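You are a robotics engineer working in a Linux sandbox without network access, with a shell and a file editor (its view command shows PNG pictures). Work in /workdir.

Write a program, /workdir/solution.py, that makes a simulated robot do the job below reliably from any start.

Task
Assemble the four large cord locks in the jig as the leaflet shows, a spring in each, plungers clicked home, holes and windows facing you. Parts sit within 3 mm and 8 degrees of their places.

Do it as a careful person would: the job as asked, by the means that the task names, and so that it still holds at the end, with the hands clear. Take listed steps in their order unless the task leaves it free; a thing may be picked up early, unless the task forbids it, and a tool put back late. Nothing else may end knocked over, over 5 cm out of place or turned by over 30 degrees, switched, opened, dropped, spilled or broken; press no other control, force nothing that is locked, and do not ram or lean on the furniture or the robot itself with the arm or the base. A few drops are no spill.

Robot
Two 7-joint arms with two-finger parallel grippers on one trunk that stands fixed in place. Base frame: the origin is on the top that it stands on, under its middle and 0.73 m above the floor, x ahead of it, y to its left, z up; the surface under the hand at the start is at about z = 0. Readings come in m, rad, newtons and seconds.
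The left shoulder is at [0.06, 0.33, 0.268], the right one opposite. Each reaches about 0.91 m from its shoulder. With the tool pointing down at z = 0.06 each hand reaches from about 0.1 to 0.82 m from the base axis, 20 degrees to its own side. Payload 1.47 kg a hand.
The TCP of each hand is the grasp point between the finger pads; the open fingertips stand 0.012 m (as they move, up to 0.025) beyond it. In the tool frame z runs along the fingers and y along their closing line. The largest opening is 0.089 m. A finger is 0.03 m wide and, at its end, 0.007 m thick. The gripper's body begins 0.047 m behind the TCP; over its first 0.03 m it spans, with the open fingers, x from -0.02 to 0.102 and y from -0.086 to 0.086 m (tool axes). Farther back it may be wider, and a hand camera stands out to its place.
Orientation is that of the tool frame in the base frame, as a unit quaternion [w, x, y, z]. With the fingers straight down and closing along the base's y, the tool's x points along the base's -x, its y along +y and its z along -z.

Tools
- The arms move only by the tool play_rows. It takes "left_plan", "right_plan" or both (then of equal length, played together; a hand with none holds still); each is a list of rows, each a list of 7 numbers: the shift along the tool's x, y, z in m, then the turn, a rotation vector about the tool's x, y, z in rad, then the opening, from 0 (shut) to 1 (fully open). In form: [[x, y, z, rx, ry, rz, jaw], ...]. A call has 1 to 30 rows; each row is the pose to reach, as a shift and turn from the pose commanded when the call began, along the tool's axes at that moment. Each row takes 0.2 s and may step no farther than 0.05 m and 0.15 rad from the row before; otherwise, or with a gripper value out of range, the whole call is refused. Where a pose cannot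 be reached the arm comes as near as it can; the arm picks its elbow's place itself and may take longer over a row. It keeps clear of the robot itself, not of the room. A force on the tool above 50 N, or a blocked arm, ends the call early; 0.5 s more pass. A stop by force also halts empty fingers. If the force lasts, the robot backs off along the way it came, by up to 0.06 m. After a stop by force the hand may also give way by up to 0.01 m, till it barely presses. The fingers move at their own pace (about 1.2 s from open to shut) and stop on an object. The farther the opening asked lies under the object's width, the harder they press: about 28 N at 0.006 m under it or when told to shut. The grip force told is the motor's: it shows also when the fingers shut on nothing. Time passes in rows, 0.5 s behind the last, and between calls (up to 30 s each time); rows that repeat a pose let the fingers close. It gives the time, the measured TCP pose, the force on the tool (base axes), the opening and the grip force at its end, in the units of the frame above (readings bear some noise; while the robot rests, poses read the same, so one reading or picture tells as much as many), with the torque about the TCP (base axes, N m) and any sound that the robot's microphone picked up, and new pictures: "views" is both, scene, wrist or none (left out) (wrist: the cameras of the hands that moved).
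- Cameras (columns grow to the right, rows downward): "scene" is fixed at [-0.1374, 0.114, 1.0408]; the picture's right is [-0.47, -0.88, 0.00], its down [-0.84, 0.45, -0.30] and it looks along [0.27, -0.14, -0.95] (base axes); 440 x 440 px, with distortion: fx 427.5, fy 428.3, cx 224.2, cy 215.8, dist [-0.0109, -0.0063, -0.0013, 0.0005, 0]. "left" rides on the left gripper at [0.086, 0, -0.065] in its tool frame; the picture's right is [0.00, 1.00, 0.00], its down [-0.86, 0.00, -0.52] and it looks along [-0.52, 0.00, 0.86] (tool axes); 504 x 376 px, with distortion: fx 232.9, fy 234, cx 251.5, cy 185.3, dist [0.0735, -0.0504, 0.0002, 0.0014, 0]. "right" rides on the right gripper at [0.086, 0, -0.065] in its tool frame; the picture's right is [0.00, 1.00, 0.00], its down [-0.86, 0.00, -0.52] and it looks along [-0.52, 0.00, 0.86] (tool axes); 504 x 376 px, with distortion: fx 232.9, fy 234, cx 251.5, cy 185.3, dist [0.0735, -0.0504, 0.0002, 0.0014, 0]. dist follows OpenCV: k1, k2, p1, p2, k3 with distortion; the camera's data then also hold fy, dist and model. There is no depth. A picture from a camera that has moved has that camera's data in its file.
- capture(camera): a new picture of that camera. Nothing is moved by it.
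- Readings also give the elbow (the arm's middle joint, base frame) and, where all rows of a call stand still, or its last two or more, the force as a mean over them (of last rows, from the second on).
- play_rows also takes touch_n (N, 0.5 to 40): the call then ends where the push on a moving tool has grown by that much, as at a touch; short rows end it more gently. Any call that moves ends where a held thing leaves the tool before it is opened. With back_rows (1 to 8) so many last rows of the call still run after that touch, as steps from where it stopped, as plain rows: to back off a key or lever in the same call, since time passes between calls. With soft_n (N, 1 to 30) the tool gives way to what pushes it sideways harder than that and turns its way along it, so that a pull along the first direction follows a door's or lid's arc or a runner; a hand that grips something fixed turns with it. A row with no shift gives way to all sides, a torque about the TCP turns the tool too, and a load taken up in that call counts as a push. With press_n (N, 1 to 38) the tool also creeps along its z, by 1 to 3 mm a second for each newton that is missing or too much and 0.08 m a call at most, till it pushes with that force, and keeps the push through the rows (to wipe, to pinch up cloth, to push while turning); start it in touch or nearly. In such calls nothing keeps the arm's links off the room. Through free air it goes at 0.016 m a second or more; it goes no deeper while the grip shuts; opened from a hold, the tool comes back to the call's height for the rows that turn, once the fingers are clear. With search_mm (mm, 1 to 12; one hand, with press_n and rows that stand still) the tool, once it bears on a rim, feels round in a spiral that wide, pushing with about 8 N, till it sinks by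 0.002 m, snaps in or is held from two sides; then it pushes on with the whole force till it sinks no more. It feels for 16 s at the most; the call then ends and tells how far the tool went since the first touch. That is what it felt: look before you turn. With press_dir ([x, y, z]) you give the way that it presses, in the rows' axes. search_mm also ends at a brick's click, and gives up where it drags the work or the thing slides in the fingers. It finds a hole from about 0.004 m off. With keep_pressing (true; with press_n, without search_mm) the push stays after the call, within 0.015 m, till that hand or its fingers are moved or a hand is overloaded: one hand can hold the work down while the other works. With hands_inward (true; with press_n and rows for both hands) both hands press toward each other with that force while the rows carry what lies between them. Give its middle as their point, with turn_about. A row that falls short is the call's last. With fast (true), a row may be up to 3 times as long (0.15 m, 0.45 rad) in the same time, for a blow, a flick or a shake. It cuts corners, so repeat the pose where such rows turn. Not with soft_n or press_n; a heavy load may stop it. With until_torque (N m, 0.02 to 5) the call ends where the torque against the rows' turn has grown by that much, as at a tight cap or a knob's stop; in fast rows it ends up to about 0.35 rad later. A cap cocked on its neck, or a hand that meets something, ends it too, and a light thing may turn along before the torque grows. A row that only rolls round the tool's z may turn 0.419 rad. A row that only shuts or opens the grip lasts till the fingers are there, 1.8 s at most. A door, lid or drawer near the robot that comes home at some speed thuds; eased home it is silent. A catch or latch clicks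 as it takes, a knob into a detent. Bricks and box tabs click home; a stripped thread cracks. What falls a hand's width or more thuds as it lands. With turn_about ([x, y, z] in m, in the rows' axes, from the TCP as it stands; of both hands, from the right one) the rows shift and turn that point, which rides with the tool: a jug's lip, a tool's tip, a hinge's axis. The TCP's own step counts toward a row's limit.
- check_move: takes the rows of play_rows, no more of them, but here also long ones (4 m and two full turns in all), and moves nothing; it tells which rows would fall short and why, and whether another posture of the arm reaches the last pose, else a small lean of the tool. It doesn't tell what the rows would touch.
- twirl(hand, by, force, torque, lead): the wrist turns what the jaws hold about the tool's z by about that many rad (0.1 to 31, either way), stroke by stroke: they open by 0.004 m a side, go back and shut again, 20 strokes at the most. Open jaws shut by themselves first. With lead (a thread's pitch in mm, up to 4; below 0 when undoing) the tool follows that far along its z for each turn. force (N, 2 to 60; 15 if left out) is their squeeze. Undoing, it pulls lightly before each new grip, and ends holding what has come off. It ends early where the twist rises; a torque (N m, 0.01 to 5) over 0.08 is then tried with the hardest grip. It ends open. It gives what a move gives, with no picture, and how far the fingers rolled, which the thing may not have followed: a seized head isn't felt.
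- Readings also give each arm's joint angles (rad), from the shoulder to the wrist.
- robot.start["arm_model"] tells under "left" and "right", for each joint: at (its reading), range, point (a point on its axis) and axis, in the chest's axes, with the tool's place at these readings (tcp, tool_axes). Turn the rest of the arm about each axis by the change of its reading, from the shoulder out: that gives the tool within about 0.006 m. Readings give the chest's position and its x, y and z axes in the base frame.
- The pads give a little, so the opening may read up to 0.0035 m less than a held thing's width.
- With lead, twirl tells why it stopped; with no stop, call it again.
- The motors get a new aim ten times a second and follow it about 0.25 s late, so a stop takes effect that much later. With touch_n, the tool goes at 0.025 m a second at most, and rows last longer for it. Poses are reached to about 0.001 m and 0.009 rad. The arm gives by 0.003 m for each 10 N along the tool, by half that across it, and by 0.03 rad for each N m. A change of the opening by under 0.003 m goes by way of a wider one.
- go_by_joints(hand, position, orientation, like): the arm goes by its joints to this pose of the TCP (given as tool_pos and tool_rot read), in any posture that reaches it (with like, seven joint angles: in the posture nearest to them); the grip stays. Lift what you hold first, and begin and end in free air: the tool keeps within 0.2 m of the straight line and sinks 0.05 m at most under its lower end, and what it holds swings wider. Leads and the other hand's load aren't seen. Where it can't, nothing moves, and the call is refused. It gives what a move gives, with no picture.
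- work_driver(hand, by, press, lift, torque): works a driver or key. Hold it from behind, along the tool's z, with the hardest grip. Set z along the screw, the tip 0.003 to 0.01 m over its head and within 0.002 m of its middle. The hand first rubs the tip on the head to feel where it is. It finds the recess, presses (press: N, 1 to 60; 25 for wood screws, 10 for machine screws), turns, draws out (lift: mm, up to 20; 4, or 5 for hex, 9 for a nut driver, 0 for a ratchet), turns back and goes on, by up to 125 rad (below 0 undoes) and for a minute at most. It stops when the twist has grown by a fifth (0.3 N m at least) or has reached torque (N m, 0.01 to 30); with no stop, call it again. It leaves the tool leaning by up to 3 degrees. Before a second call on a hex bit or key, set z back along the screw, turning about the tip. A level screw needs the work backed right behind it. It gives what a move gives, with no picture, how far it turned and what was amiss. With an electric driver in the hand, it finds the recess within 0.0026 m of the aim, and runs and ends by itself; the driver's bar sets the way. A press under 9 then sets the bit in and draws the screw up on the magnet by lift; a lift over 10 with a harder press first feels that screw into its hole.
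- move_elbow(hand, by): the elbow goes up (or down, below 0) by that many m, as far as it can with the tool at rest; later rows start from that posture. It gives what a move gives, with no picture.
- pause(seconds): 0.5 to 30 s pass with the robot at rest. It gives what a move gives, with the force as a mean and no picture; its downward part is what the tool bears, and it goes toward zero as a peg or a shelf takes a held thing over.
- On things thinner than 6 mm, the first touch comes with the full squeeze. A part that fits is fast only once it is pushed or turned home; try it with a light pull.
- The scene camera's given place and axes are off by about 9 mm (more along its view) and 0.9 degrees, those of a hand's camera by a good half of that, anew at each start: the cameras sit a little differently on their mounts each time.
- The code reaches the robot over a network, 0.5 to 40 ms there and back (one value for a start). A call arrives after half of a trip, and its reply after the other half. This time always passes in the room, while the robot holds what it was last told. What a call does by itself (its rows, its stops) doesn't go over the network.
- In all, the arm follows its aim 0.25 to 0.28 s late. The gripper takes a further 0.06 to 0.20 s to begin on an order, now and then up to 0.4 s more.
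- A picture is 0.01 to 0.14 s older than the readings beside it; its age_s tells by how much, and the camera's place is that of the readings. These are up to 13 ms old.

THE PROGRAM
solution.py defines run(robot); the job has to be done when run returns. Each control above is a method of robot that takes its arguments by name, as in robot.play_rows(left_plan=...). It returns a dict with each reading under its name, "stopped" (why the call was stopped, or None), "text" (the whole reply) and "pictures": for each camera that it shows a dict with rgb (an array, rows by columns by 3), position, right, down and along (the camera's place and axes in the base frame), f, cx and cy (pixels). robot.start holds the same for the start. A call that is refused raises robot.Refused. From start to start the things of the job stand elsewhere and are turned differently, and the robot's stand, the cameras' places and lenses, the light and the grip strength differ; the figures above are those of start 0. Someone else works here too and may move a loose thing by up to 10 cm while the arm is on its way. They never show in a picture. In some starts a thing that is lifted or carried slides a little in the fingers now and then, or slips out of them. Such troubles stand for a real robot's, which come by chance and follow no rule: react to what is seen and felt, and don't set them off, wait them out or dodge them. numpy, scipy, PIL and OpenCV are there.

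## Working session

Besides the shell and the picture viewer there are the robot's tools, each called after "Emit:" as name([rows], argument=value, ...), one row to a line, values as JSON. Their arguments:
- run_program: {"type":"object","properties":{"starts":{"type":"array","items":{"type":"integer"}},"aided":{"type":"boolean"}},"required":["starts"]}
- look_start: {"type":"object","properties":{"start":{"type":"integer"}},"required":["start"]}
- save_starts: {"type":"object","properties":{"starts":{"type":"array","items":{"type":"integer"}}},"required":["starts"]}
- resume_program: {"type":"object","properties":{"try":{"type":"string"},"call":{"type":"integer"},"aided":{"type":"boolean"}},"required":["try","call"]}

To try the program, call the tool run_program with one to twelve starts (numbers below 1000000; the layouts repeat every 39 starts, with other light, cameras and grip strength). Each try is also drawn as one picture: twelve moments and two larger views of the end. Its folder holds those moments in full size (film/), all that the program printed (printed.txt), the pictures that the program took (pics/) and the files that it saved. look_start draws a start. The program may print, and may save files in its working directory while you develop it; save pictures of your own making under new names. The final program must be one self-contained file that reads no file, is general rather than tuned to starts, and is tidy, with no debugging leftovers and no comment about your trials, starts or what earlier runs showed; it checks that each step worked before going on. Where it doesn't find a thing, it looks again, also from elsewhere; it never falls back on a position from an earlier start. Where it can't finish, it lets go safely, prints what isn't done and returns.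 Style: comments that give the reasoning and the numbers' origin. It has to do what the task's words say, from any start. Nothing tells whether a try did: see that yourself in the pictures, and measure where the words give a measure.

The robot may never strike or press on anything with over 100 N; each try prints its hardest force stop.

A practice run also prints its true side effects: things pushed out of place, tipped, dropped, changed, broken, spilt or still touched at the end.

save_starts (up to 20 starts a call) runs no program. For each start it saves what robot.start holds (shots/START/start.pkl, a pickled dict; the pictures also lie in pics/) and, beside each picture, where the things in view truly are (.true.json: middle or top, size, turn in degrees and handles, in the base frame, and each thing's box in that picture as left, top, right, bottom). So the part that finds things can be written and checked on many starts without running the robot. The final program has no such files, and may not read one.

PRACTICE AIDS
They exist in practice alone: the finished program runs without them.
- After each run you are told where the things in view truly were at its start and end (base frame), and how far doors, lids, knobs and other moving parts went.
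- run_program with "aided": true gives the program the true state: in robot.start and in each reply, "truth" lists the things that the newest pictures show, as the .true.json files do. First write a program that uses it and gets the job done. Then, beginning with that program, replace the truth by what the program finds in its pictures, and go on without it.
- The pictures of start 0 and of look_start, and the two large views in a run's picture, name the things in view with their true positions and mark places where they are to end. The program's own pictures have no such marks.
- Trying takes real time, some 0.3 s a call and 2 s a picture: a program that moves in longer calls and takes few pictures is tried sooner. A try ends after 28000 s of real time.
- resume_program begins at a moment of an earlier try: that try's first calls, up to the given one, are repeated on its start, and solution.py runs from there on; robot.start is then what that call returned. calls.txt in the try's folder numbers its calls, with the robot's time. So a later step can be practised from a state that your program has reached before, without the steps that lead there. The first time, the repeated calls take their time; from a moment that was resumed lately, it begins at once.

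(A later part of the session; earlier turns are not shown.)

```bash
cd /workdir && cat src/a_geometry.py src/b_shapes.py src/c_camera.py src/d_outline.py src/d_part.py
```

```text
import itertools
from dataclasses import dataclass, field, replace

import cv2
import numpy as np
from scipy import ndimage
from scipy.spatial.transform import Rotation

MM = 0.001
DEG = np.pi / 180
UP = np.array([0.0, 0.0, 1.0])


# ---------------------------------------------------------------- geometry

def turn(rotation_vector):
    return Rotation.from_rotvec(rotation_vector).as_matrix()


def turn_vector(matrix):
    return Rotation.from_matrix(matrix).as_rotvec()


def unit(v):
    return v / np.linalg.norm(v, axis=-1, keepdims=True)


def heading(angle):
    """Level unit vector(s) at this angle from the base's x."""
    return np.stack([np.cos(angle), np.sin(angle), np.zeros_like(angle, dtype=float)], -1)


def dot(a, b):
    return (a * b).sum(-1)


def angle_between(a, b):
    return np.arccos(np.clip(dot(unit(a), unit(b)), -1, 1))


def bearing(v):
    return np.arctan2(v[..., 1], v[..., 0])


def wrap(angle, period=2 * np.pi):
    return (angle + period / 2) % period - period / 2


def at_height(point, z):
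    return np.asarray(point) * [1, 1, 0] + z * UP


def level_distance(a, b):
    return np.linalg.norm(np.asarray(a)[..., :2] - np.asarray(b)[..., :2], axis=-1)


def grid(*axes):
    """All combinations of the axes' values, one to a row."""
    return np.stack(np.meshgrid(*axes, indexing="ij"), -1).reshape(-1, len(axes))


# A pose of the hand is [x, y, z, yaw, pitch]: the fingers point down and the camera looks along
# `yaw`; `pitch` swings the fingertips that way, so that the hand leans towards its camera.

def tool_axes(pose):
    yaw, pitch = pose[..., 3], pose[..., 4, None]
    ahead, cos, sin = heading(yaw), np.cos(pitch), np.sin(pitch)
    return np.stack([-cos * ahead - sin * UP, heading(yaw + np.pi / 2), sin * ahead - cos * UP], -1)


def pose_of(place, axes):
    yaw = bearing(axes[:, 1]) - np.pi / 2
    return np.r_[place, yaw, np.arctan2(axes[:, 2] @ heading(yaw), -axes[2, 2])]


def shifted(pose, shift):
    return pose + np.concatenate([shift, np.zeros(shift.shape[:-1] + (2,))], -1)


def poses_holding(point, local, yaw, pitch):
    """The poses with these yaws and pitches that have the tool-frame point `local` at `point`."""
    yaw, pitch = np.broadcast_arrays(yaw, pitch)
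    poses = np.stack([0 * yaw, 0 * yaw, 0 * yaw, yaw, pitch], -1)
    return shifted(poses, point - (tool_axes(poses) @ local[..., None])[..., 0])


def crosses_boxes(origin, points, boxes):
    """Does the line from `origin` to each point pass through one of the (low, high) boxes?"""
    way = (points - origin)[..., None, :] + 1e-12
    first, second = (boxes[:, 0] - origin[..., None, :]) / way, (boxes[:, 1] - origin[..., None, :]) / way
    enters, leaves = np.minimum(first, second).max(-1), np.maximum(first, second).min(-1)
    return ((enters < leaves) & (enters < 1) & (leaves > 0)).any(-1)


# ---------------------------------------------------------------- sizes

@dataclass(frozen=True)
class Kind:
    name: str
    radius: float
    height: float
    grip_height: float  # of the spot that is gripped, above the foot
    grip_depth: float   # how far that spot lies inside the fingertips
    squeeze_to: float   # the opening asked: 4 mm under the width presses with about 15 N


# Sizes were measured in pictures of the parts. Springs and plungers are held by their top ends,
# because the fingers cannot follow them into the shell.
SHELL = Kind("shell", 14 * MM, 22 * MM, 11 * MM, 4 * MM, 23 * MM)
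SPRING = Kind("spring", 3.5 * MM, 14 * MM, 11 * MM, 3.5 * MM, 4 * MM)
PLUNGER = Kind("plunger", 7 * MM, 19 * MM, 15.5 * MM, 4 * MM, 10 * MM)

# The jig's frame: x from its labelled front to its back, y to the left, z up from the bench.
JIG_SIZE = np.array([56, 216, 24]) * MM
TAB_SIZE = np.array([24, 22, 9]) * MM  # at each end, with the head of its bolt
NEST_PITCH = 50 * MM
NEST_RADIUS = 15 * MM
LOCK_COLOURS = ("black", "beige", "black", "beige")  # left to right, as leaflet and labels say
FOOT_IN_JIG = {SHELL: 15 * MM, SPRING: 17 * MM, PLUNGER: 27 * MM}  # heights in a finished lock
SHELL_TOP = FOOT_IN_JIG[SHELL] + SHELL.height

# The yellow spring block lies behind the jig and parallel to it.
BLOCK_SIZE = np.array([30, 136, 12]) * MM
BLOCK_BEHIND_JIG = 95 * MM

# The robot: each arm stands under its shoulder, the camera pole at the origin.
ARM_BASES = {"left": np.array([0.06, 0.33, 0.0]), "right": np.array([0.06, -0.33, 0.0])}
ARM_FOOT_RADIUS = 0.063
POLE_FOOT_RADIUS = 0.05
MAX_OPENING = 0.0888
FINGER_BOXES = 6  # the first so many of hand_boxes()


def fingertip(opening):
    """How far the fingertips stand beyond the TCP: they swing on 55 mm links, 12 to 25 mm out."""
    return 0.012 + 0.055 * (np.sqrt(1 - (opening / 0.11 - 0.1625) ** 2) - 0.7643)


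def hand_boxes(opening):
    """The hand as (low, high) boxes in the tool frame, from the robot's description and pictures."""
    face, tip, linkage = opening / 2, fingertip(opening), 0.055 + 0.35 * opening
    finger = np.array([[[-0.016, face, tip - 0.014], [0.016, face + 0.0075, tip]],
                       [[-0.016, face, tip - 0.040], [0.016, face + 0.014, tip - 0.013]],
                       [[-0.017, face, -0.050], [0.017, face + 0.025, tip - 0.038]]])
    other_finger = np.sort(finger * [1, -1, 1], axis=1)
    body = np.array([[[-0.012, -linkage, -0.090], [0.012, linkage, -0.047]],
                     [[-0.035, -0.055, -0.155], [0.035, 0.055, -0.055]],
                     [[-0.045, -0.045, -0.300], [0.045, 0.045, -0.155]],   # wrist
                     [[-0.056, -0.020, -0.125], [0.075, 0.020, -0.078]],   # plug and camera bracket
                     [[0.075, -0.016, -0.097], [0.110, 0.016, -0.061]]])   # camera
    return np.concatenate([finger, other_finger, body])


def hand_corners(poses, opening):
    boxes = hand_boxes(opening)
    corners = np.concatenate([grid(*box.T) for box in boxes])
    return poses[..., None, :3] + corners @ np.swapaxes(tool_axes(poses), -1, -2)


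def raised(poses, opening, height):
    """These poses drawn back along the tool until nothing of the hand is lower than `height`."""
    lacking = np.maximum(height - hand_corners(poses, opening)[..., 2].min(-1), 0)
    along = tool_axes(poses)[..., 2]
    return shifted(poses, along * (lacking / along[..., 2])[..., None])


# ---------------------------------------------------------------- pictures

# The hand camera's nominal mount in the tool frame (robot description).
MOUNT_PLACE = np.array([0.086, 0.0, -0.065])
MOUNT_AXES = turn([0, -np.arctan2(0.5167, 0.8562), 0]) @ turn([0, 0, np.pi / 2])


def edge_field(image, blur, floor):
    """Edges as vectors. The angle is twice the normal's, so that dark-to-light and light-to-dark are
    alike; the length peaks near 1 on any edge whose slope a pixel is well above `floor`."""
    smooth = cv2.GaussianBlur(image, (0, 0), blur).reshape(*image.shape[:2], -1)
    down, right = np.gradient(smooth, axis=(0, 1))
    field = np.stack([(right ** 2 - down ** 2).mean(-1), (2 * right * down).mean(-1)], -1)
    slope = np.sqrt(np.hypot(field[..., 0], field[..., 1])) + 1e-9
    crest = cv2.dilate(slope, np.ones((2 * int(blur + 1) + 1,) * 2))
    return field / (slope * np.hypot(crest, floor))[..., None]


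class View:
    """A picture together with its camera's pose.

    `mount` is the camera's mounting error: a shift and a rotation vector in its own axes.
    """

    def __init__(self, picture, mount=None, opening=0.0):
        self.rgb = np.asarray(picture["rgb"], np.float32)
        self.logs = np.log(self.rgb + 10)  # contrast in shade counts like contrast in light; 10 tames the grain
        self.height, self.width = self.rgb.shape[:2]
        self.focal = np.array([picture["f"], picture.get("fy", picture["f"])])
        self.centre = np.array([picture["cx"], picture["cy"]])
        self.distortion = np.array(picture.get("dist", np.zeros(5)), float)
        self.told_place = np.array(picture["position"], float)
        self.told_axes = Rotation.from_matrix(
            np.column_stack([picture["right"], picture["down"], picture["along"]])).as_matrix()
        # For a hand camera: the tool's pose at the picture, and the fingers' opening.
        self.tool_axes = self.told_axes @ MOUNT_AXES.T
        self.tool_place = self.told_place - self.tool_axes @ MOUNT_PLACE
        self.opening = opening
        self.fields = {}
        self.set_mount(np.zeros(6) if mount is None else mount)

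    def set_mount(self, mount):
        self.place = self.told_place + self.told_axes @ mount[:3]
        self.axes = self.told_axes @ turn(mount[3:6])

    def from_tool(self, points):
        return self.tool_place + points @ self.tool_axes.T

    def to_tool(self, points):
        return (points - self.tool_place) @ self.tool_axes

    def project(self, points):
        """Pixels of points in the base frame; what is far out of view lands far outside."""
        local = (points - self.place) @ self.axes
        xy = local[..., :2] / np.maximum(local[..., 2:], 1e-4)
        x, y = xy[..., 0], xy[..., 1]
        r2 = np.minimum(x * x + y * y, 2.0)  # the lens polynomial folds back beyond the corners
        k1, k2, p1, p2, k3 = self.distortion
        gain = 1 + r2 * (k1 + r2 * (k2 + r2 * k3))
        bent = np.stack([x * gain + 2 * p1 * x * y + p2 * (r2 + 2 * x * x),
                         y * gain + 2 * p2 * x * y + p1 * (r2 + 2 * y * y)], -1)
        return np.clip(bent * self.focal + self.centre, -1e4, 1e4)

    def rays(self, pixels):
        """Directions in which these pixels look, to within a few pixels: the lens is taken as ideal."""
        flat = (pixels - self.centre) / self.focal
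        return np.concatenate([flat, np.ones_like(flat[..., :1])], -1) @ self.axes.T

    def in_frame(self, pixels, margin=1):
        return ((pixels >= margin) & (pixels <= [self.width - 1 - margin, self.height - 1 - margin])).all(-1)

    def read(self, pixels, image=None):
        """Interpolated values of the picture (or of an image made from it) at these pixels."""
        image = self.rgb if image is None else image
        flat = pixels.reshape(-1, 2).astype(np.float32)
        padded = np.resize(flat, (-(-len(flat) // 1024), 1024, 2))  # remap limits a side's length
        values = cv2.remap(image, padded, None, cv2.INTER_LINEAR, borderMode=cv2.BORDER_REPLICATE)
        return values.reshape(-1, *image.shape[2:])[:len(flat)].reshape(pixels.shape[:-1] + image.shape[2:])

    def colours(self, points):
        return self.read(self.project(points))

    def trace(self, outline):
        """Pixels and unit normals of an outline, given as pairs of close points (..., 2, 3)."""
        pixels = self.project(outline)
        along = pixels[..., 1, :] - pixels[..., 0, :] + 1e-9
        return pixels.mean(-2), unit(along[..., ::-1] * [1, -1])

    def support(self, pixels, normals, blur):
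        """How well the picture's edges agree with these: 1 on such an edge, -1 across one, else 0."""
        if blur not in self.fields:  # at double size, or interpolation would favour whole pixels
            large = cv2.resize(self.logs, None, fx=2, fy=2, interpolation=cv2.INTER_CUBIC)
            self.fields[blur] = edge_field(large, 2 * blur, 0.008 / blur)
        field, (x, y) = self.read(2 * pixels + 0.5, self.fields[blur]), np.moveaxis(normals, -1, 0)
        return (field[..., 0] * (x * x - y * y) + field[..., 1] * 2 * x * y) * self.in_frame(pixels, 2)


def would_see(poses, opening, point):
    """From which of these poses is the point well inside the hand camera's picture, past the fingers?"""
    local = ((point - poses[:, :3])[:, None] @ tool_axes(poses))[:, 0]
    ray = (local - MOUNT_PLACE) @ MOUNT_AXES
    framed = (np.abs(ray[:, :2]) < ray[:, 2:] * [0.9, 0.65]).all(1)  # the edges are at 1.08 and 0.8
    return framed & ~crosses_boxes(MOUNT_PLACE, local, hand_boxes(opening)[:FINGER_BOXES])


def camera_places(poses):
    return poses[:, :3] + tool_axes(poses) @ MOUNT_PLACE


# ---------------------------------------------------------------- fitting outlines

def strokes(points):
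    """An outline is a list of short strokes, each a pair of points."""
    return np.stack([points[..., :-1, :], points[..., 1:, :]], -2)


def line(start, end, count):
    return strokes(np.linspace(start, end, count + 1, axis=-2))


def polygon(corners, count):
    return np.concatenate([line(a, b, count) for a, b in zip(corners, np.roll(corners, -1, axis=0))])


def arc(centre, first, second, count, extent=2 * np.pi):
    """From the first radius vector round by way of the second; the strokes' middles lie on the circle."""
    cos, sin = heading(np.linspace(0, extent, count + 1)).T[:2, :, None] / np.cos(extent / count / 2)
    return strokes(centre[..., None, :] + cos * first[..., None, :] + sin * second[..., None, :])


def fit_outlines(trace, start, spread, reaches):
    """Adjust parameters till outlines lie on the pictures' edges (robust Gauss-Newton).

    trace(parameters) gives a list of (view, pixels, normals); `spread` is how far each parameter
    may be expected to be from `start`; each round seeks the edges within one of the `reaches` (px).
    """
    x, spread = np.array(start, float), np.array(spread, float)
    for reach in reaches:
        traces, steps = trace(x), np.arange(-reach, reach + 0.1, 0.25)
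        profiles = np.concatenate([view.support(pixels[:, None] + steps[:, None] * normals[:, None], normals[:, None], 0.7)
                                   for view, pixels, normals in traces])
        best = np.argmax(profiles * np.exp(-0.5 * (steps / reach) ** 2), axis=1)
        crest = np.maximum(profiles - 0.6 * profiles[np.arange(len(best)), best, None], 0)
        crest *= np.abs(steps - steps[best, None]) < 1.3
        gaps = crest @ steps / (crest.sum(1) + 1e-9)
        strength = np.maximum(profiles[np.arange(len(best)), best], 0) ** 2
        pixels, normals = (np.concatenate([one[i] for one in traces]) for i in (1, 2))
        slopes = np.column_stack([((np.concatenate([one[1] for one in trace(x + 0.01 * change)]) - pixels) * normals).sum(1) / 0.01
                                  for change in np.diag(spread)])
        step = np.zeros(len(x))
        for _ in range(4):
            weights = strength / (1 + ((gaps - slopes @ step) / (0.35 * reach)) ** 2)
            step = np.linalg.solve(slopes.T * weights @ slopes + np.eye(len(x)),
                                   slopes.T * weights @ gaps - (x - start) / spread)
        x = x + step * spread
    return x


# ---------------------------------------------------------------- the parts' shapes

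CERTAIN = 50.0  # the belief in a part that has been seen from close by, or handled


@dataclass(eq=False)
class Part:
    kind: Kind
    colour: str | None
    centre: np.ndarray
    axis: np.ndarray = field(default_factory=UP.copy)  # from its foot to its top
    hole: np.ndarray | None = None                      # along the cord hole or window, either way
    belief: float = 0.0                                 # log-odds that it is really there

    def __str__(self):
        return f"{self.colour or 'steel'} {self.kind.name}"

    @property
    def upright(self):
        return self.axis[2] > np.cos(15 * DEG)

    def overlaps(self, other):
        return level_distance(self.centre, other.centre) < max(self.kind.radius, other.kind.radius, 7 * MM) + 3 * MM

    def moved(self, place, axes):
        """This part, given in a frame with that origin and those axes, in the outer frame."""
        return replace(self, centre=place + axes @ self.centre, axis=axes @ self.axis,
                       hole=None if self.hole is None else axes @ self.hole)

    def spot(self, height):
        """The point of its axis that lies this far above its foot."""
        return self.centre + (height - self.kind.height / 2) * self.axis

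    def balls(self):
        radius, height = self.kind.radius, self.kind.height
        heights = [height / 2] if self.kind is SHELL else np.linspace(radius / 2, height - radius / 2, 4)
        return np.array([[*self.spot(h), radius] for h in heights])

    def silhouette(self, camera, grown=0.0):
        """Its outline as seen from `camera`. The centre may be an array of many."""
        sight = unit(camera - self.centre)
        side = unit(np.cross(self.axis, sight) + 1e-9)
        radius, half = self.kind.radius - 0.15 * MM + grown, self.kind.height / 2
        if self.kind is SHELL:  # a ball with two flats
            sine = radius / np.linalg.norm(camera - self.centre, axis=-1, keepdims=True)
            rim = arc(sine * sight, side, np.cross(sight, side), 32)
            rise = unit(rim) @ self.axis[:, None]
            kept = np.clip(rise, -half / radius, half / radius)
            ball = kept * self.axis + np.sqrt(1 - kept ** 2) * unit(unit(rim) - rise * self.axis)
            return self.centre[..., None, None, :] + radius * ball
        foot, top = self.spot(-grown), self.spot(2 * half + grown - (self.kind is PLUNGER) * MM)  # its cap is domed
        side, near = radius * side, radius * np.cross(side, self.axis) * np.sign(sight @ self.axis[:, None] + 1e-9)
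        return np.concatenate([arc(top, side, -near, 8, np.pi), arc(foot, side, near, 8, np.pi),
                               line(foot + side, top + side, 6), line(foot - side, top - side, 6)], -3)

    def mouth(self):
        """The inner edge of the chamfer round a shell's bore."""
        side = unit(np.cross(self.axis, [1, 2, 3]))
        return arc(self.spot(20.7 * MM), 7.2 * MM * side, 7.2 * MM * np.cross(self.axis, side), 20)

    def hole_edges(self, holes):
        """The edge of the cord hole or window at the end of each of these directions, and its outward normals."""
        sideways, up, _ = heading(np.linspace(0, 2 * np.pi, 25)).T
        if self.kind is SHELL:  # round, 3.2 mm above the ball's centre
            sideways, up = 4.2 * sideways, 3.2 + 4.2 * up
            out = np.sqrt(13.9 ** 2 - sideways ** 2 - up ** 2)
        else:  # square above and rounded below, in a flat
            sideways, up = np.clip(WINDOW[0] * sideways, -WINDOW[1], WINDOW[1]), np.clip(WINDOW[2] + WINDOW[0] * up, WINDOW[3], WINDOW[4])
            out = np.minimum(WINDOW[5], np.sqrt(6.8 ** 2 - sideways ** 2))
        frames = np.stack([holes, np.cross(self.axis, holes), np.broadcast_to(self.axis, holes.shape)], -2)
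        edges = strokes(np.c_[out, sideways, up] @ frames) * MM
        normals = edges.mean(-2) if self.kind is SHELL else edges.mean(-2) - (edges.mean(-2) @ self.axis)[..., None] * self.axis
        return self.centre + edges, unit(normals)


WINDOW = np.array([5.0, 4.0, -2.0, -6.8, 1.8, 5.8])
```

```bash
cd /workdir && cat src/f_arm.py src/g_move.py
```

```text
# ---------------------------------------------------------------- moving an arm

class Setback(Exception):
    """A step did not work out; it may be tried again."""


CLEAR_HEIGHT = 0.056  # 10 mm above a finished lock, the tallest thing in the work area
LOOK_HEIGHT = 0.031   # the fingertips pass over the jig and over any loose part
HANG = 0.012          # no part stands out farther from the fingers
ROW_SHIFT, ROW_TURN = 0.045, 0.14  # just under the limits for one row
CARRY_SHIFT = 0.025                # slower with a part, so that one that slips out does not roll far


class Arm:
    """One arm. Rows are relative to the pose last commanded, so that pose is kept here."""

    def __init__(self, robot, side):
        self.robot, self.side, self.base = robot, side, ARM_BASES[side]
        model = robot.start["arm_model"][side]
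        self.roll_sense = -np.sign(np.dot(model["axis"][6], model["tool_axes"][2]))
        self.mount = None          # the camera's mounting error, once it has been measured
        self.bias = np.zeros(3)    # from the told TCP to the one that the camera's place implies
        self.held = None           # the part in the fingers, in the tool frame
        self.note(robot.start)
        self.jaw = min(self.opening, MAX_OPENING)
        self.take_measured_pose()

    def note(self, reply):
        self.reply = reply
        told = np.array(reply[f"{self.side}_tool_pos"])
        if self.side in reply["pictures"]:
            self.bias = View(reply["pictures"][self.side]).tool_place - told
        self.place = told + self.bias
        self.axes = Rotation.from_quat(np.roll(reply[f"{self.side}_tool_rot"], -1)).as_matrix()
        self.opening = reply[f"{self.side}_opening"]

    def take_measured_pose(self):
        """After a stop the robot commands the pose that it has come to."""
        self.pose = pose_of(self.place, self.axes)
        middle = bearing(self.place - self.base) + np.pi + self.roll_sense * self.reply[f"{self.side}_joint angles"][6]
        self.pose[3] = middle + wrap(self.pose[3] - middle)
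        self.aim_axes, self.trim = self.axes, np.zeros(3)

    @property
    def grips(self):
        """Do the fingers press on something? They are never told to shut on each other."""
        return self.reply[f"{self.side}_grip_force"] > 1.5

    @property
    def clear_height(self):
        return CLEAR_HEIGHT + (HANG if self.held else 0)

    def unwrapped(self, poses):
        """The wrist cannot turn the camera past the side of the arm's own base: count yaw from there."""
        azimuth = bearing(poses[..., :3] - self.base)
        poses = poses.copy()
        poses[..., 3] = azimuth + (poses[..., 3] - azimuth) % (2 * np.pi)
        return poses

    def posture(self, poses):
        """For the arm with its elbow straight up: the elbow, the wrist, and whether it is at ease there.

        The lengths are those of robot.start["arm_model"]. Close to a joint's limit, or with the wrist
        straight, the robot would swing its elbow far out and down; check_move has the last word on reach.
        """
        upper_arm, forearm, axes = 0.2977, 0.3512, tool_axes(poses)
        along, shoulder = axes[..., 2], self.base + 0.268 * UP
        offset = heading(bearing(poses[:, :3] - self.base))
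        for _ in range(6):  # the tool's axis passes 76 mm beside the wrist, on the side to which the forearm points
            wrist = poses[:, :3] - 0.247 * along - 0.076 * unit(offset)
            span, out = np.linalg.norm(wrist - shoulder, axis=1), heading(bearing(wrist - shoulder))
            slope = (np.arcsin((wrist - shoulder)[:, 2] / span)
                     - np.arccos(np.clip((span ** 2 + forearm ** 2 - upper_arm ** 2) / (2 * span * forearm), -1, 1)))
            to_wrist, roll_axis = (np.cos(s)[:, None] * out + np.sin(s)[:, None] * UP for s in (slope, slope - 12.8 * DEG))
            offset = roll_axis - dot(roll_axis, along)[:, None] * along
        at_ease = ((span > 0.145) & (span < 0.635) & (wrist[:, 2] > 0.08) & (out[:, 0] > -0.9)
                   & (angle_between(np.cross(UP, out), np.cross(roll_axis, along)) < 100 * DEG)  # joint 5
                   & (np.abs(angle_between(roll_axis, along) - 95 * DEG) < 75 * DEG)             # joint 6
                   & (angle_between(offset, axes[..., 0]) < 165 * DEG))                          # joint 7
        return wrist - forearm * to_wrist, wrist, at_ease

    def raise_elbow(self):
        """The elbow sinks sideways from move to move, unless it is put back now and then."""
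        elbow, _, at_ease = self.posture(self.pose[None])
        if at_ease[0] and level_distance(elbow[0], self.reply[f"{self.side}_elbow"]) > 0.05:
            self.note(self.robot.move_elbow(hand=self.side, by=0.3))

    def effort(self, poses):
        """Roughly the number of rows that it takes to get to these poses."""
        change = self.unwrapped(poses) - self.pose
        return np.maximum(np.linalg.norm(change[:, :3], axis=1) / ROW_SHIFT,
                          np.linalg.norm(change[:, 3:], axis=1) / ROW_TURN)

    # Paths are arrays of poses, one to a row.

    def leg(self, start, end, swing=False):
        """A straight leg, or one that swings round the base. It ends gently: a hard stop overshoots by 3 mm."""
        ends = np.array([start, end])
        length = np.linalg.norm(end[:3] - start[:3])
        if swing:
            radius, azimuth = level_distance(ends, self.base), bearing(ends[:, :3] - self.base)
            ends[:, 0], ends[:, 1] = radius, azimuth
            length = np.linalg.norm((ends[1, :3] - ends[0, :3]) * [1, radius.max(), 1])
        rows = max(length / (CARRY_SHIFT if self.held else ROW_SHIFT), np.linalg.norm(end[3:] - start[3:]) / ROW_TURN)
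        if rows < 1e-4:
            return np.zeros((0, 5))
        steps = np.r_[0.4, np.ones(int(np.ceil(max(rows - 1.4, 0)))), 0.55, 0.28, 0.12, 0.05]
        path = ends[0] + (np.cumsum(steps) / steps.sum())[:, None] * (ends[1] - ends[0])
        if swing:
            path[:, :2] = (self.base + path[:, :1] * heading(path[:, 1]))[:, :2]
        return path

    def route(self, goal, bench, opening):
        """A path to `goal` that is clear of obstacles, or None: up, across (by way of a detour), down."""
        goal = self.unwrapped(goal)
        start, end = raised(np.array([self.pose, goal]), opening, self.clear_height)
        if self.effort(goal[None])[0] < 1:
            start, end = self.pose, goal
        margin = min(8 * MM, bench.clearance(np.array([start, end]), opening).min() - 1 * MM)

        azimuths = bearing(np.array([start, end])[:, :3] - self.base)
        options = grid([0.2, 0.28, 0.36, 0.44], np.linspace(azimuths.min() - 0.4, azimuths.max() + 0.4, 7),
                       [max(start[2], end[2]), 0.33], np.linspace(start[3], end[3], 3), [0.0])
        vias = np.c_[(self.base + options[:, :1] * heading(options[:, 1]))[:, :2], options[:, 2:]]
        vias = vias[np.abs(vias[:, 3] - options[:, 1] - np.pi) < np.pi - 20 * DEG]
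        detour = np.linalg.norm(vias[:, :3] - start[:3], axis=1) + np.linalg.norm(vias[:, :3] - end[:3], axis=1)
        for stops in itertools.chain([[start, end]], ([start, via, end] for via in vias[np.argsort(detour)])):
            across = np.concatenate([self.leg(a, b, swing=True) for a, b in zip(stops, stops[1:])] + [[end]])
            between = np.concatenate([across, (across[1:] + across[:-1]) / 2])
            if bench.clearance(between, opening).min() >= margin:
                return np.concatenate([self.leg(self.pose, start), across, self.leg(end, goal)])
        return None

    def plan(self, path):
        shifts = (path[:, :3] - self.pose[:3]) @ self.aim_axes
        turns = turn_vector(self.aim_axes.T @ tool_axes(path))
        for i in range(1, len(turns)):  # past half a turn, keep counting the same way round
            if np.linalg.norm(turns[i] - turns[i - 1]) > np.pi:
                turns[i] -= 2 * np.pi * unit(turns[i])
        return {f"{self.side}_plan": np.c_[shifts, turns, np.full(len(path), self.jaw / MAX_OPENING)].tolist()}

    def can_follow(self, path):
        sparse = path[np.unique(np.linspace(0, len(path) - 1, 30).round().astype(int))]
        return "every row is in reach" in self.robot.check_move(**self.plan(sparse))

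    def follow(self, path, look=False, **options):
        """Play the path, with a picture at its end if asked; False if it was stopped or fell short."""
        pieces = np.array_split(path, -(-len(path) // 30))
        for piece in pieces:
            views = "wrist" if look and piece is pieces[-1] else "none"
            self.note(self.robot.play_rows(**self.plan(piece), views=views, **options))
            self.pose, self.aim_axes = piece[-1].copy(), tool_axes(piece[-1])
            astray = (np.linalg.norm(self.place - self.pose[:3]) > 8 * MM
                      or np.linalg.norm(turn_vector(self.axes.T @ self.aim_axes)) > 3 * DEG)
            if self.reply["stopped"] or astray:
                self.take_measured_pose()
            if self.held and not self.grips:
                raise Setback(f"the {self.held} slipped out of the fingers")
            if self.reply["stopped"] or astray:
                return False
        return True

    def straight(self, goal, **options):
        """A short straight move. With touch_n the robot goes slowly by itself, so it needs no easing."""
        goal = shifted(goal, self.trim)
        goal[3] = self.pose[3] + wrap(goal[3] - self.pose[3])
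        if "touch_n" in options:
            rows = max(np.linalg.norm(goal[:3] - self.pose[:3]) / 0.005, np.linalg.norm(goal[3:] - self.pose[3:]) / ROW_TURN)
            return self.follow(np.linspace(self.pose, goal, int(rows) + 2)[1:], **options)
        return self.follow(np.array([*self.leg(self.pose, goal), goal]), **options)

    def learn_trim(self):
        """A move ends about 0.5 mm off at random; what goes beyond that stays, and can be aimed off."""
        error = self.pose[:3] - self.trim - self.place
        self.trim = self.trim + error * np.maximum(0.3, 1 - 0.7 * MM / (np.abs(error) + 1e-9))

    def set_jaw(self, opening, look=False):
        self.jaw = min(opening, MAX_OPENING)
        self.follow(self.pose[None], look)

    def lift(self, look=False):
        self.straight(raised(self.pose, self.jaw, self.clear_height), look=look)

    def view(self):
        """The picture that came with the last move, or else a new one."""
        if self.side not in self.reply["pictures"]:
            self.follow(self.pose[None], look=True)
        view = View(self.reply["pictures"][self.side], self.mount, self.opening)
        if self.mount is None:
            self.mount = calibrate([view])
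        return view


class Mover:
    """Gets either hand about the bench, with the other one out of its way."""

    def __init__(self, robot):
        self.robot = robot
        self.arms = [Arm(robot, side) for side in ARM_BASES]  # once the jig is found, the nearer one is first
        self.bench = None

    @property
    def main(self):
        return self.arms[0]

    def usable(self, arm, poses, opening, room, ignoring=None):
        usable = arm.may_reach(poses)
        if usable.any():
            usable[usable] = self.bench.clearance(poses[usable], opening, ignoring) >= room
        return usable

    def travel(self, arm, goals, opening=None, below=None, look=True):
        """Go to the first of the goals that is in reach (with its pose `below`); tell which, or None."""
        for other in self.arms:
            if other is not arm and len(goals):
                self.park(other)
        return self.move(arm, goals, opening, below, look)

    def move(self, arm, goals, opening=None, below=None, look=False):
        opening = arm.jaw if opening is None else opening
        refused = np.zeros((0, 5))
        for i, goal in enumerate(arm.unwrapped(goals)):
            if (np.abs(refused - goal) < [0.025, 0.025, 0.025, 25 * DEG, 5 * DEG]).all(1).any():
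                continue
            path = arm.route(goal, self.bench, max(opening, arm.opening))
            if path is not None:
                beyond = [] if below is None else [np.r_[below[i, :3], goal[3:]]]
                if arm.can_follow(np.array([*path, *beyond, goal])):
                    arm.jaw, arm.trim = opening, np.zeros(3)
                    if not arm.follow(np.array([*path, goal]), look):
                        raise Setback(f"the {arm.side} arm was stopped on its way")
                    arm.learn_trim()
                    return i
            refused = np.vstack([refused, goal])
            if len(refused) >= 10:
                break
        return None

    def park(self, arm):
        """High up and well to its own side, where it is out of the other arm's way."""
        outward = np.sign(arm.base[1])
        if outward * arm.place[1] > 0.5 and arm.place[2] > 0.24:
            return
        options = grid(outward * np.array([60, 45, 75]) * DEG, np.arange(12) * 30 * DEG)
        places = arm.base + 0.32 * heading(options[:, 0]) + 0.33 * UP
        goals = np.c_[places, options[:, 1], np.zeros(len(options))]
        goals = goals[arm.may_reach(goals)]
        self.move(arm, goals[np.argsort(arm.effort(goals))])
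```

```bash
cd /workdir && cat src/h_find.py src/i_handle.py src/j_job.py
```

```text
# ---------------------------------------------------------------- searching the bench

class Finder(Mover):
    """Keeps the map of the bench up to date, and looks for what it lacks."""

    ROUND_HEIGHTS = (0.14, 0.11, 0.09)  # each round of searching looks from lower down, and from other places

    def __init__(self, robot):
        super().__init__(robot)
        self.cells = self.unseen = None
        self.outlooks, self.search_round, self.ruled_out = {}, 0, []

    def scene(self, arm):
        return Scene(arm.view(), self.bench)

    def locate_jig(self):
        self.bench = bench = Bench(*find_jig(View(self.robot.start["pictures"]["scene"])))
        self.arms.sort(key=lambda arm: level_distance(arm.base, bench.centre))
        arm, views = self.main, []
        for yaw, opening in ((90, MAX_OPENING), (0, 0.045), (180, 0.02), (270, MAX_OPENING)):
            yaws = bench.yaw + (yaw + np.array([0, 20, -20, 40, -40])) * DEG
            goals = poses_holding(bench.centre, np.array([0.02, 0, 0.11]), yaws, 0.0)
            if self.travel(arm, goals[self.usable(arm, goals, opening, 10 * MM)], opening) is not None:
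                views.append(arm.view())
        arm.mount, centre, yaw = fit_jig(views, calibrate(views), bench.centre, bench.yaw)
        bench.place_jig(centre, yaw)
        self.lay_out_search(0)
        for view in views:
            self.update_map(Scene(view, bench))

    def lay_out_search(self, search_round):
        """Cells of bench to look at, and for each arm the poses that would show them."""
        bench, half = self.bench, JIG_SIZE[:2] / 2 + 5 * MM
        local = np.concatenate([grid(np.arange(-0.32, 0.26, 0.02), np.arange(-0.46, 0.47, 0.02), [0.005]),
                                grid([-half[0], half[0]], np.linspace(-half[1], half[1], 12), [0.005])])
        local = local[bench.is_open_bench(bench.from_jig(local))]
        self.cells, self.search_round, self.ruled_out = bench.from_jig(local), search_round, []
        # Parts lie within an arm's length of the jig; the strip beyond is for strays.
        self.unseen = np.where((np.abs(local[:, :2]) < [0.24, 0.37]).all(1), 1.0, 0.1 * search_round)
        phase = 0.37 * search_round
        for arm in self.arms:
            options = np.concatenate([grid([radius], np.arange(-2.2 + phase * 0.07 / radius, 2.2, 0.07 / radius),
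                                           (np.arange(8) + phase) * 45 * DEG)
                                      for radius in np.arange(0.17, 0.7, 0.075)])
            places = arm.base + options[:, :1] * heading(options[:, 1]) + self.ROUND_HEIGHTS[search_round] * UP
            poses = np.c_[places, options[:, 1] + options[:, 2], np.zeros(len(options))]
            poses = poses[(np.abs(bench.to_jig(places)[:, :2]) < [0.3, 0.42]).all(1)]
            poses = poses[self.usable(arm, poses, MAX_OPENING, 15 * MM)]
            self.outlooks[arm] = poses, np.array([self.cells_shown(pose) for pose in poses]).reshape(-1, len(self.cells))

    def cells_shown(self, pose):
        """With the fingers down and open, the camera shows the bench well in this rectangle."""
        camera = camera_places(pose[None])[0]
        ahead, left = ((self.cells - camera) @ turn(pose[3] * UP))[:, :2].T / camera[2]
        shown = (ahead > -0.05) & (ahead < 0.75) & (np.abs(left) < 0.8)
        shown[shown] = ~self.bench.hides(camera, self.cells[shown])
        return shown

    def look_somewhere_new(self):
        for arm in self.arms:  # the other arm is only called out for what the main one cannot show
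            poses, shown = self.outlooks[arm]
            gain = shown @ self.unseen
            order = np.argsort(-gain / (1 + arm.effort(poses) / 60))
            order = order[gain[order] > 1.9]
            chosen = self.travel(arm, poses[order], MAX_OPENING)
            if chosen is not None:
                self.unseen[shown[order[chosen]]] = 0
                self.update_map(self.scene(arm))
                return True
        return False

    def update_map(self, scene):
        """A part that is seen again gains belief; one that should be in sight and is not loses it."""
        sighted = [part for part in scene.parts() if not any(part.overlaps(other) for other in self.ruled_out)]
        for known in self.bench.parts:
            if scene.shows(known) and not any(scene.covers(known, part.centre) for part in sighted):
                known.belief = min(known.belief, 6) - 4
        self.bench.parts = [known for known in self.bench.parts if known.belief > -5]
        for part in sighted:
            same = [known for known in self.bench.parts if known.overlaps(part)]
            best = max([part, *same], key=lambda one: one.belief)
            best.belief += 1.5 * any(known.kind is part.kind for known in same)
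            self.bench.add(best)

    def lost_near(self, point):
        """The bench round this point is now the first place to look; things get moved by up to 0.1 m."""
        distance = level_distance(self.cells, point)
        self.unseen = np.maximum(self.unseen, np.where(distance < 0.13, 10.0, np.where(distance < 0.25, 1.0, 0.0)))

    def find(self, kind, colour):
        """The study of such a part: one on the map, else one that a search shows, else a doubtful one."""
        while True:
            likely = [part for part in self.bench.parts if (part.kind, part.colour) == (kind, colour) and part.belief > 0]
            doubtful = [part for part in self.bench.parts if part.belief < (CERTAIN if part.kind is kind else 3)]
            if likely:
                part = min(likely, key=lambda part: level_distance(part.centre, self.bench.centre) + (part.belief < 2))
            elif self.look_somewhere_new():
                continue
            elif doubtful:
                part = max(doubtful, key=lambda part: part.belief + 10 * (part.kind is kind))
            elif self.search_round + 1 < len(self.ROUND_HEIGHTS):
                self.lay_out_search(self.search_round + 1)
                continue
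            else:
                raise Setback(f"no {colour or 'steel'} {kind.name} is to be seen")
            study = self.study(part, kind, colour)
            if study:
                return study

    def study(self, part, kind, colour):
        """Look at a part from as many sides as it takes. None if it is not the one asked for."""
        study = Study(part)
        while len(study.looks) < 5 and len(study.wanted()):
            arm = self.go_close(study)
            if arm is None:
                break
            scene = self.scene(arm)
            if not study.looks:
                self.update_map(scene)
            self.bench.forget(study.part)
            if not study.add(scene):
                if part.belief > 3:
                    self.lost_near(part.centre)
                return None if study.looks else self.ruled_out.append(part)
            self.bench.add(study.part)
            if (study.part.kind, study.part.colour) != (kind, colour):
                return None
        if not study.looks:
            self.bench.forget(part)
            return self.ruled_out.append(part)
        return study

    # Elevation (degrees), distance (mm) and pitch (degrees) of a close look. The low ones show a
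    # hole best; the others fit in tight places.
    STANCES = np.array([[30, 85, 38], [36, 115, 25], [62, 115, 0], [50, 135, 0], [32, 140, 25], [38, 175, 0]])

    def close_poses(self, part, stances, yaws):
        (elevation, distance, pitch) = (stances * [DEG, MM, DEG]).T
        cameras = part.centre + distance[:, None] * (np.sin(elevation)[:, None] * UP - np.cos(elevation)[:, None] * heading(yaws))
        return raised(poses_holding(cameras, MOUNT_PLACE, yaws, pitch), 2 * part.kind.radius + 0.03, LOOK_HEIGHT)

    def go_close(self, study):
        """Bring a camera close to the part, as nearly as can be along a wanted direction; tell whose, or None."""
        part, wanted = study.part, study.wanted()
        opening = 2 * part.kind.radius + 0.03
        options = grid(np.arange(len(self.STANCES)), wanted[0] + np.arange(36) * 10 * DEG)
        stances, yaws = self.STANCES[options[:, 0].astype(int)], options[:, 1]
        poses = self.close_poses(part, stances, yaws)
        aside = np.abs(wrap(yaws[:, None] - wanted, np.pi)).min(1)
        fresh = (np.abs(wrap(yaws[:, None] - study.directions())) > 25 * DEG).all(1)
        cost = 0.4 * stances[:, 1] + aside / DEG + 30 * self.crowded(poses, part)
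        for arm in self.arms:
            good = fresh & self.usable(arm, poses, opening, 6 * MM) & self.in_sight(poses, opening, part)
            if self.travel(arm, poses[good][np.argsort((cost + arm.effort(poses))[good])], opening) is not None:
                return arm
            if study.looks:
                break
        return None

    def in_sight(self, poses, opening, part):
        foot = at_height(part.centre, 3 * MM)
        return would_see(poses, opening, part.centre) & ~self.bench.hides(camera_places(poses), foot)

    def crowded(self, poses, part):
        """From which of these poses would another part be in line with this one?"""
        sights, crowded = unit(part.centre - camera_places(poses)), np.zeros(len(poses), bool)
        for other in self.bench.parts:
            if other.belief > 0 and not other.overlaps(part):
                apart = np.linalg.norm(np.cross(other.centre - part.centre, sights), axis=1)
                crowded |= apart < (other.kind.height + part.kind.height) / 2 + 5 * MM
        return crowded


# ---------------------------------------------------------------- picking up and setting down

GRASP_ROOM = 8 * MM  # opening beyond a part's width: several times the error of aim
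GENTLE_TOUCH = 3.5   # N; the force reading's noise is about 0.7 N


class Handler(Finder):
    def grasps(self, arm, part, for_jig):
        """Poses in which the arm could grip the part, the best first."""
        kind, width = part.kind, 2 * part.kind.radius
        hole_yaw = 0 if part.hole is None else bearing(part.hole)
        options = grid(np.r_[hole_yaw + np.arange(36) * 10 * DEG, self.bench.yaw + np.arange(4) * 90 * DEG],
                       np.array([0] if for_jig else [0, 15, 25, 33, -20, -35]) * DEG,
                       np.array([0, 3, -3, 6, -6, 9, -9, 11, -11, 12.5, -12.5, 13.5, -13.5]) * MM)
        yaw, pitch, offset = options.T
        askew = np.abs(wrap(yaw - hole_yaw, np.pi)) * (part.hole is not None)
        local = np.c_[offset, 0 * offset, np.full(len(yaw), fingertip(width) - kind.grip_depth)]
        poses = poses_holding(part.spot(kind.grip_height), local, yaw, pitch)
        # For the jig, a window has to show between the fingers; pads on a shell's holes would twist it.
        good = arm.may_reach(poses) & (askew <= (21 if for_jig and kind is PLUNGER else 61 if kind is SHELL else 90) * DEG)
        if not good.any():
            return poses[good]
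        room = np.zeros(len(poses))
        room[good] = self.bench.clearance(poses[good], width + GRASP_ROOM, part)
        good &= room >= (2.5 if for_jig else 0.7) * MM
        cost = (arm.effort(poses) / 10 + np.abs(offset) / (2 * MM) + np.abs(pitch) / (8 * DEG) + askew / (10 * DEG)
                + 3 * np.maximum(4 - room / MM, 0) + 2 * ~self.in_sight(raised(poses, width, LOOK_HEIGHT), width, part))
        return poses[good][np.argsort(cost[good])]

    def pick(self, arm, study, grasps):
        """Look once more from just above, then grip the part. False if none of the grasps is in reach."""
        part = study.part
        opening = 2 * part.kind.radius + GRASP_ROOM
        if not len(grasps):
            return False
        hovers = raised(grasps, opening, LOOK_HEIGHT)
        tight = self.bench.clearance(hovers, opening) < 5 * MM
        hovers[tight] = raised(grasps[tight], opening, CLEAR_HEIGHT)
        chosen = self.travel(arm, hovers, opening, below=grasps)
        if chosen is None:
            return False
        scene = self.scene(arm)
        # This look counts most, since the arm's errors are the same here as at the grip.
        if scene.shows(part) and not (study.add(scene, 4.0) and level_distance(study.part.centre, part.centre) < 4 * MM):
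            self.bench.forget(part)
            self.lost_near(part.centre)
            raise Setback(f"the {part} has been moved")
        self.close_on(arm, study.part, shifted(grasps[chosen], study.part.centre - part.centre))
        self.bench.forget(part)
        return True

    def close_on(self, arm, part, grasp):
        width = 2 * part.kind.radius
        if not arm.straight(grasp, touch_n=GENTLE_TOUCH) and arm.place[2] > grasp[2] + 2 * MM:
            raise Setback(f"the fingers met something beside the {part}")
        arm.set_jaw(part.kind.squeeze_to)
        if not arm.grips or not -3.5 * MM < arm.opening - width < 1.5 * MM:
            arm.set_jaw(width + GRASP_ROOM)
            raise Setback(f"the fingers did not get a proper hold of the {part}")
        arm.held = part.moved(-arm.place @ arm.axes, arm.axes.T)
        arm.held.centre[1] = 0  # the fingers centre it between them

    def let_go(self, arm):
        """Open a little; the part is then where the hand had it."""
        part, arm.held = arm.held.moved(arm.place, arm.axes), None
        arm.set_jaw(2 * part.kind.radius + GRASP_ROOM)
        return part

    def free_spots(self, near):
        """Places on the bench where the main hand can take a part from any side, the nearest first."""
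        bench = self.bench
        spots = bench.from_jig(grid(np.arange(-0.18, 0.08, 0.02), np.arange(-0.3, 0.31, 0.02), [0.0]))
        reach = level_distance(spots, self.main.base)
        free = bench.is_open_bench(spots, 0.04) & (reach > 0.22) & (reach < 0.58) & (level_distance(spots, np.zeros(3)) > 0.18)
        free &= level_distance(spots, self.arms[1].base) > 0.26
        for part in bench.parts:
            free &= level_distance(spots, part.centre) > 0.05
        return spots[free][np.argsort(level_distance(spots[free], near))]

    def set_down(self, arm):
        """Stand the held part on a free spot."""
        held, spots = arm.held, self.free_spots(arm.place)[:40]
        options = grid(np.arange(len(spots)), arm.pose[3] + np.arange(12) * 30 * DEG)
        centres = at_height(spots[options[:, 0].astype(int)], held.kind.height / 2)
        poses = poses_holding(centres, held.centre, options[:, 1], np.arctan2(-held.axis[0], -held.axis[2]))
        poses = poses[self.usable(arm, poses, arm.opening + GRASP_ROOM, 0.5 * MM)]
        poses = poses[np.argsort(arm.effort(poses) + level_distance(poses, arm.place) / 0.02)]
        chosen = self.travel(arm, raised(poses, arm.opening, arm.clear_height), below=poses, look=False)
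        if chosen is None:
            raise Setback("there is no free spot in reach")
        arm.straight(poses[chosen], touch_n=GENTLE_TOUCH)
        self.bench.add(self.let_go(arm))
        arm.lift()

    def fetch(self, kind, colour):
        """End with such a part upright in the main hand. An awkward one is first moved into the open."""
        for _ in range(5):
            study = self.find(kind, colour)
            part = study.part
            if not len(study.wanted()) and self.pick(self.main, study, self.grasps(self.main, part, for_jig=True)):
                return
            arm = next((arm for arm in self.arms if self.pick(arm, study, self.grasps(arm, part, for_jig=False))), None)
            if arm is None:
                break
            self.set_down(arm)
        raise Setback(f"the {part} cannot be gripped where it is")


# ---------------------------------------------------------------- the job

class Job(Handler):
    def bring_over(self, target, foot_height):
        """Hold the part just over `target`, its hole along the jig's front-to-back line. Returns that pose."""
        arm, held = self.main, self.main.held
        askew = 0 if held.hole is None else wrap(np.arctan2(held.hole[1], -held.hole[0]), np.pi)
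        poses = poses_holding(at_height(target, foot_height + held.kind.height / 2), held.centre,
                              self.bench.yaw - askew + np.array([np.pi, 0]), 0.0)
        poses = poses[self.usable(arm, poses, arm.opening, 1 * MM)]
        chosen = self.travel(arm, poses)
        if chosen is None:
            raise Setback("the nest is out of reach")
        return poses[chosen]

    def seat_shell(self, nest):
        arm, top = self.main, JIG_SIZE[2]
        self.fetch(SHELL, nest.colour)
        over = self.bring_over(nest.centre, top + 6 * MM)
        arm.straight(raised(shifted(over, -0.03 * UP), arm.opening, top + 2 * MM), touch_n=GENTLE_TOUCH)
        shell = replace(self.let_go(arm), centre=at_height(nest.centre, FOOT_IN_JIG[SHELL] + SHELL.height / 2))
        arm.lift(look=True)
        nest.parts[SHELL] = shell

    def drop_spring(self, nest):
        arm = self.main
        self.fetch(SPRING, None)
        over = self.bring_over(nest.parts[SHELL].centre, SHELL_TOP + 5 * MM)
        arm.straight(raised(shifted(over, -0.03 * UP), arm.opening, SHELL_TOP + 0.7 * MM + DROP(nest)), touch_n=GENTLE_TOUCH)
        nest.parts[SPRING] = replace(self.let_go(arm), centre=at_height(nest.centre, FOOT_IN_JIG[SPRING] + SPRING.height / 2))
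        self.look_into(nest)

    def look_into(self, nest):
        arm = self.main
        yaws = arm.pose[3] + np.array([0, 30, -30, 60, -60, 180]) * DEG
        goals = raised(poses_holding(nest.parts[SHELL].centre, MOUNT_PLACE, yaws, 0.0), MAX_OPENING, LOOK_HEIGHT)
        self.travel(arm, goals[self.usable(arm, goals, MAX_OPENING, 5 * MM)], MAX_OPENING)

    def click_plunger(self, nest):
        arm, gap = self.main, 4 * MM
        self.fetch(PLUNGER, nest.colour)
        over = self.bring_over(nest.parts[SHELL].centre, SHELL_TOP + gap)
        travel = gap + SHELL_TOP - FOOT_IN_JIG[PLUNGER]
        arm.straight(shifted(over, -(gap + 5 * MM) * UP), touch_n=GENTLE_TOUCH)
        arm.straight(shifted(over, -(travel + 4 * MM) * UP), touch_n=9)
        nest.parts[PLUNGER] = self.let_go(arm)
        arm.jaw = 2 * SHELL.radius + GRASP_ROOM
        arm.lift(look=True)

    def recover(self):
        """After a setback: account for what the hands held, and get them clear."""
        for arm in self.arms:
            if arm.held and not arm.grips:
                self.lost_near(arm.place)
                arm.held = None
            arm.lift()
            if arm.held:
                self.set_down(arm)

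    def assemble(self):
        self.locate_jig()
        setbacks = 0
        for kind, step in ((SHELL, self.seat_shell), (SPRING, self.drop_spring), (PLUNGER, self.click_plunger)):
            for nest in self.bench.nests:
                while kind not in nest.parts:
                    try:
                        if setbacks:
                            self.recover()
                        step(nest)
                    except Setback as setback:
                        print("setback:", setback)
                        setbacks += 1
                        if setbacks > 5:
                            return
        self.park(self.main)


def run(robot):
    Job(robot).assemble()
```

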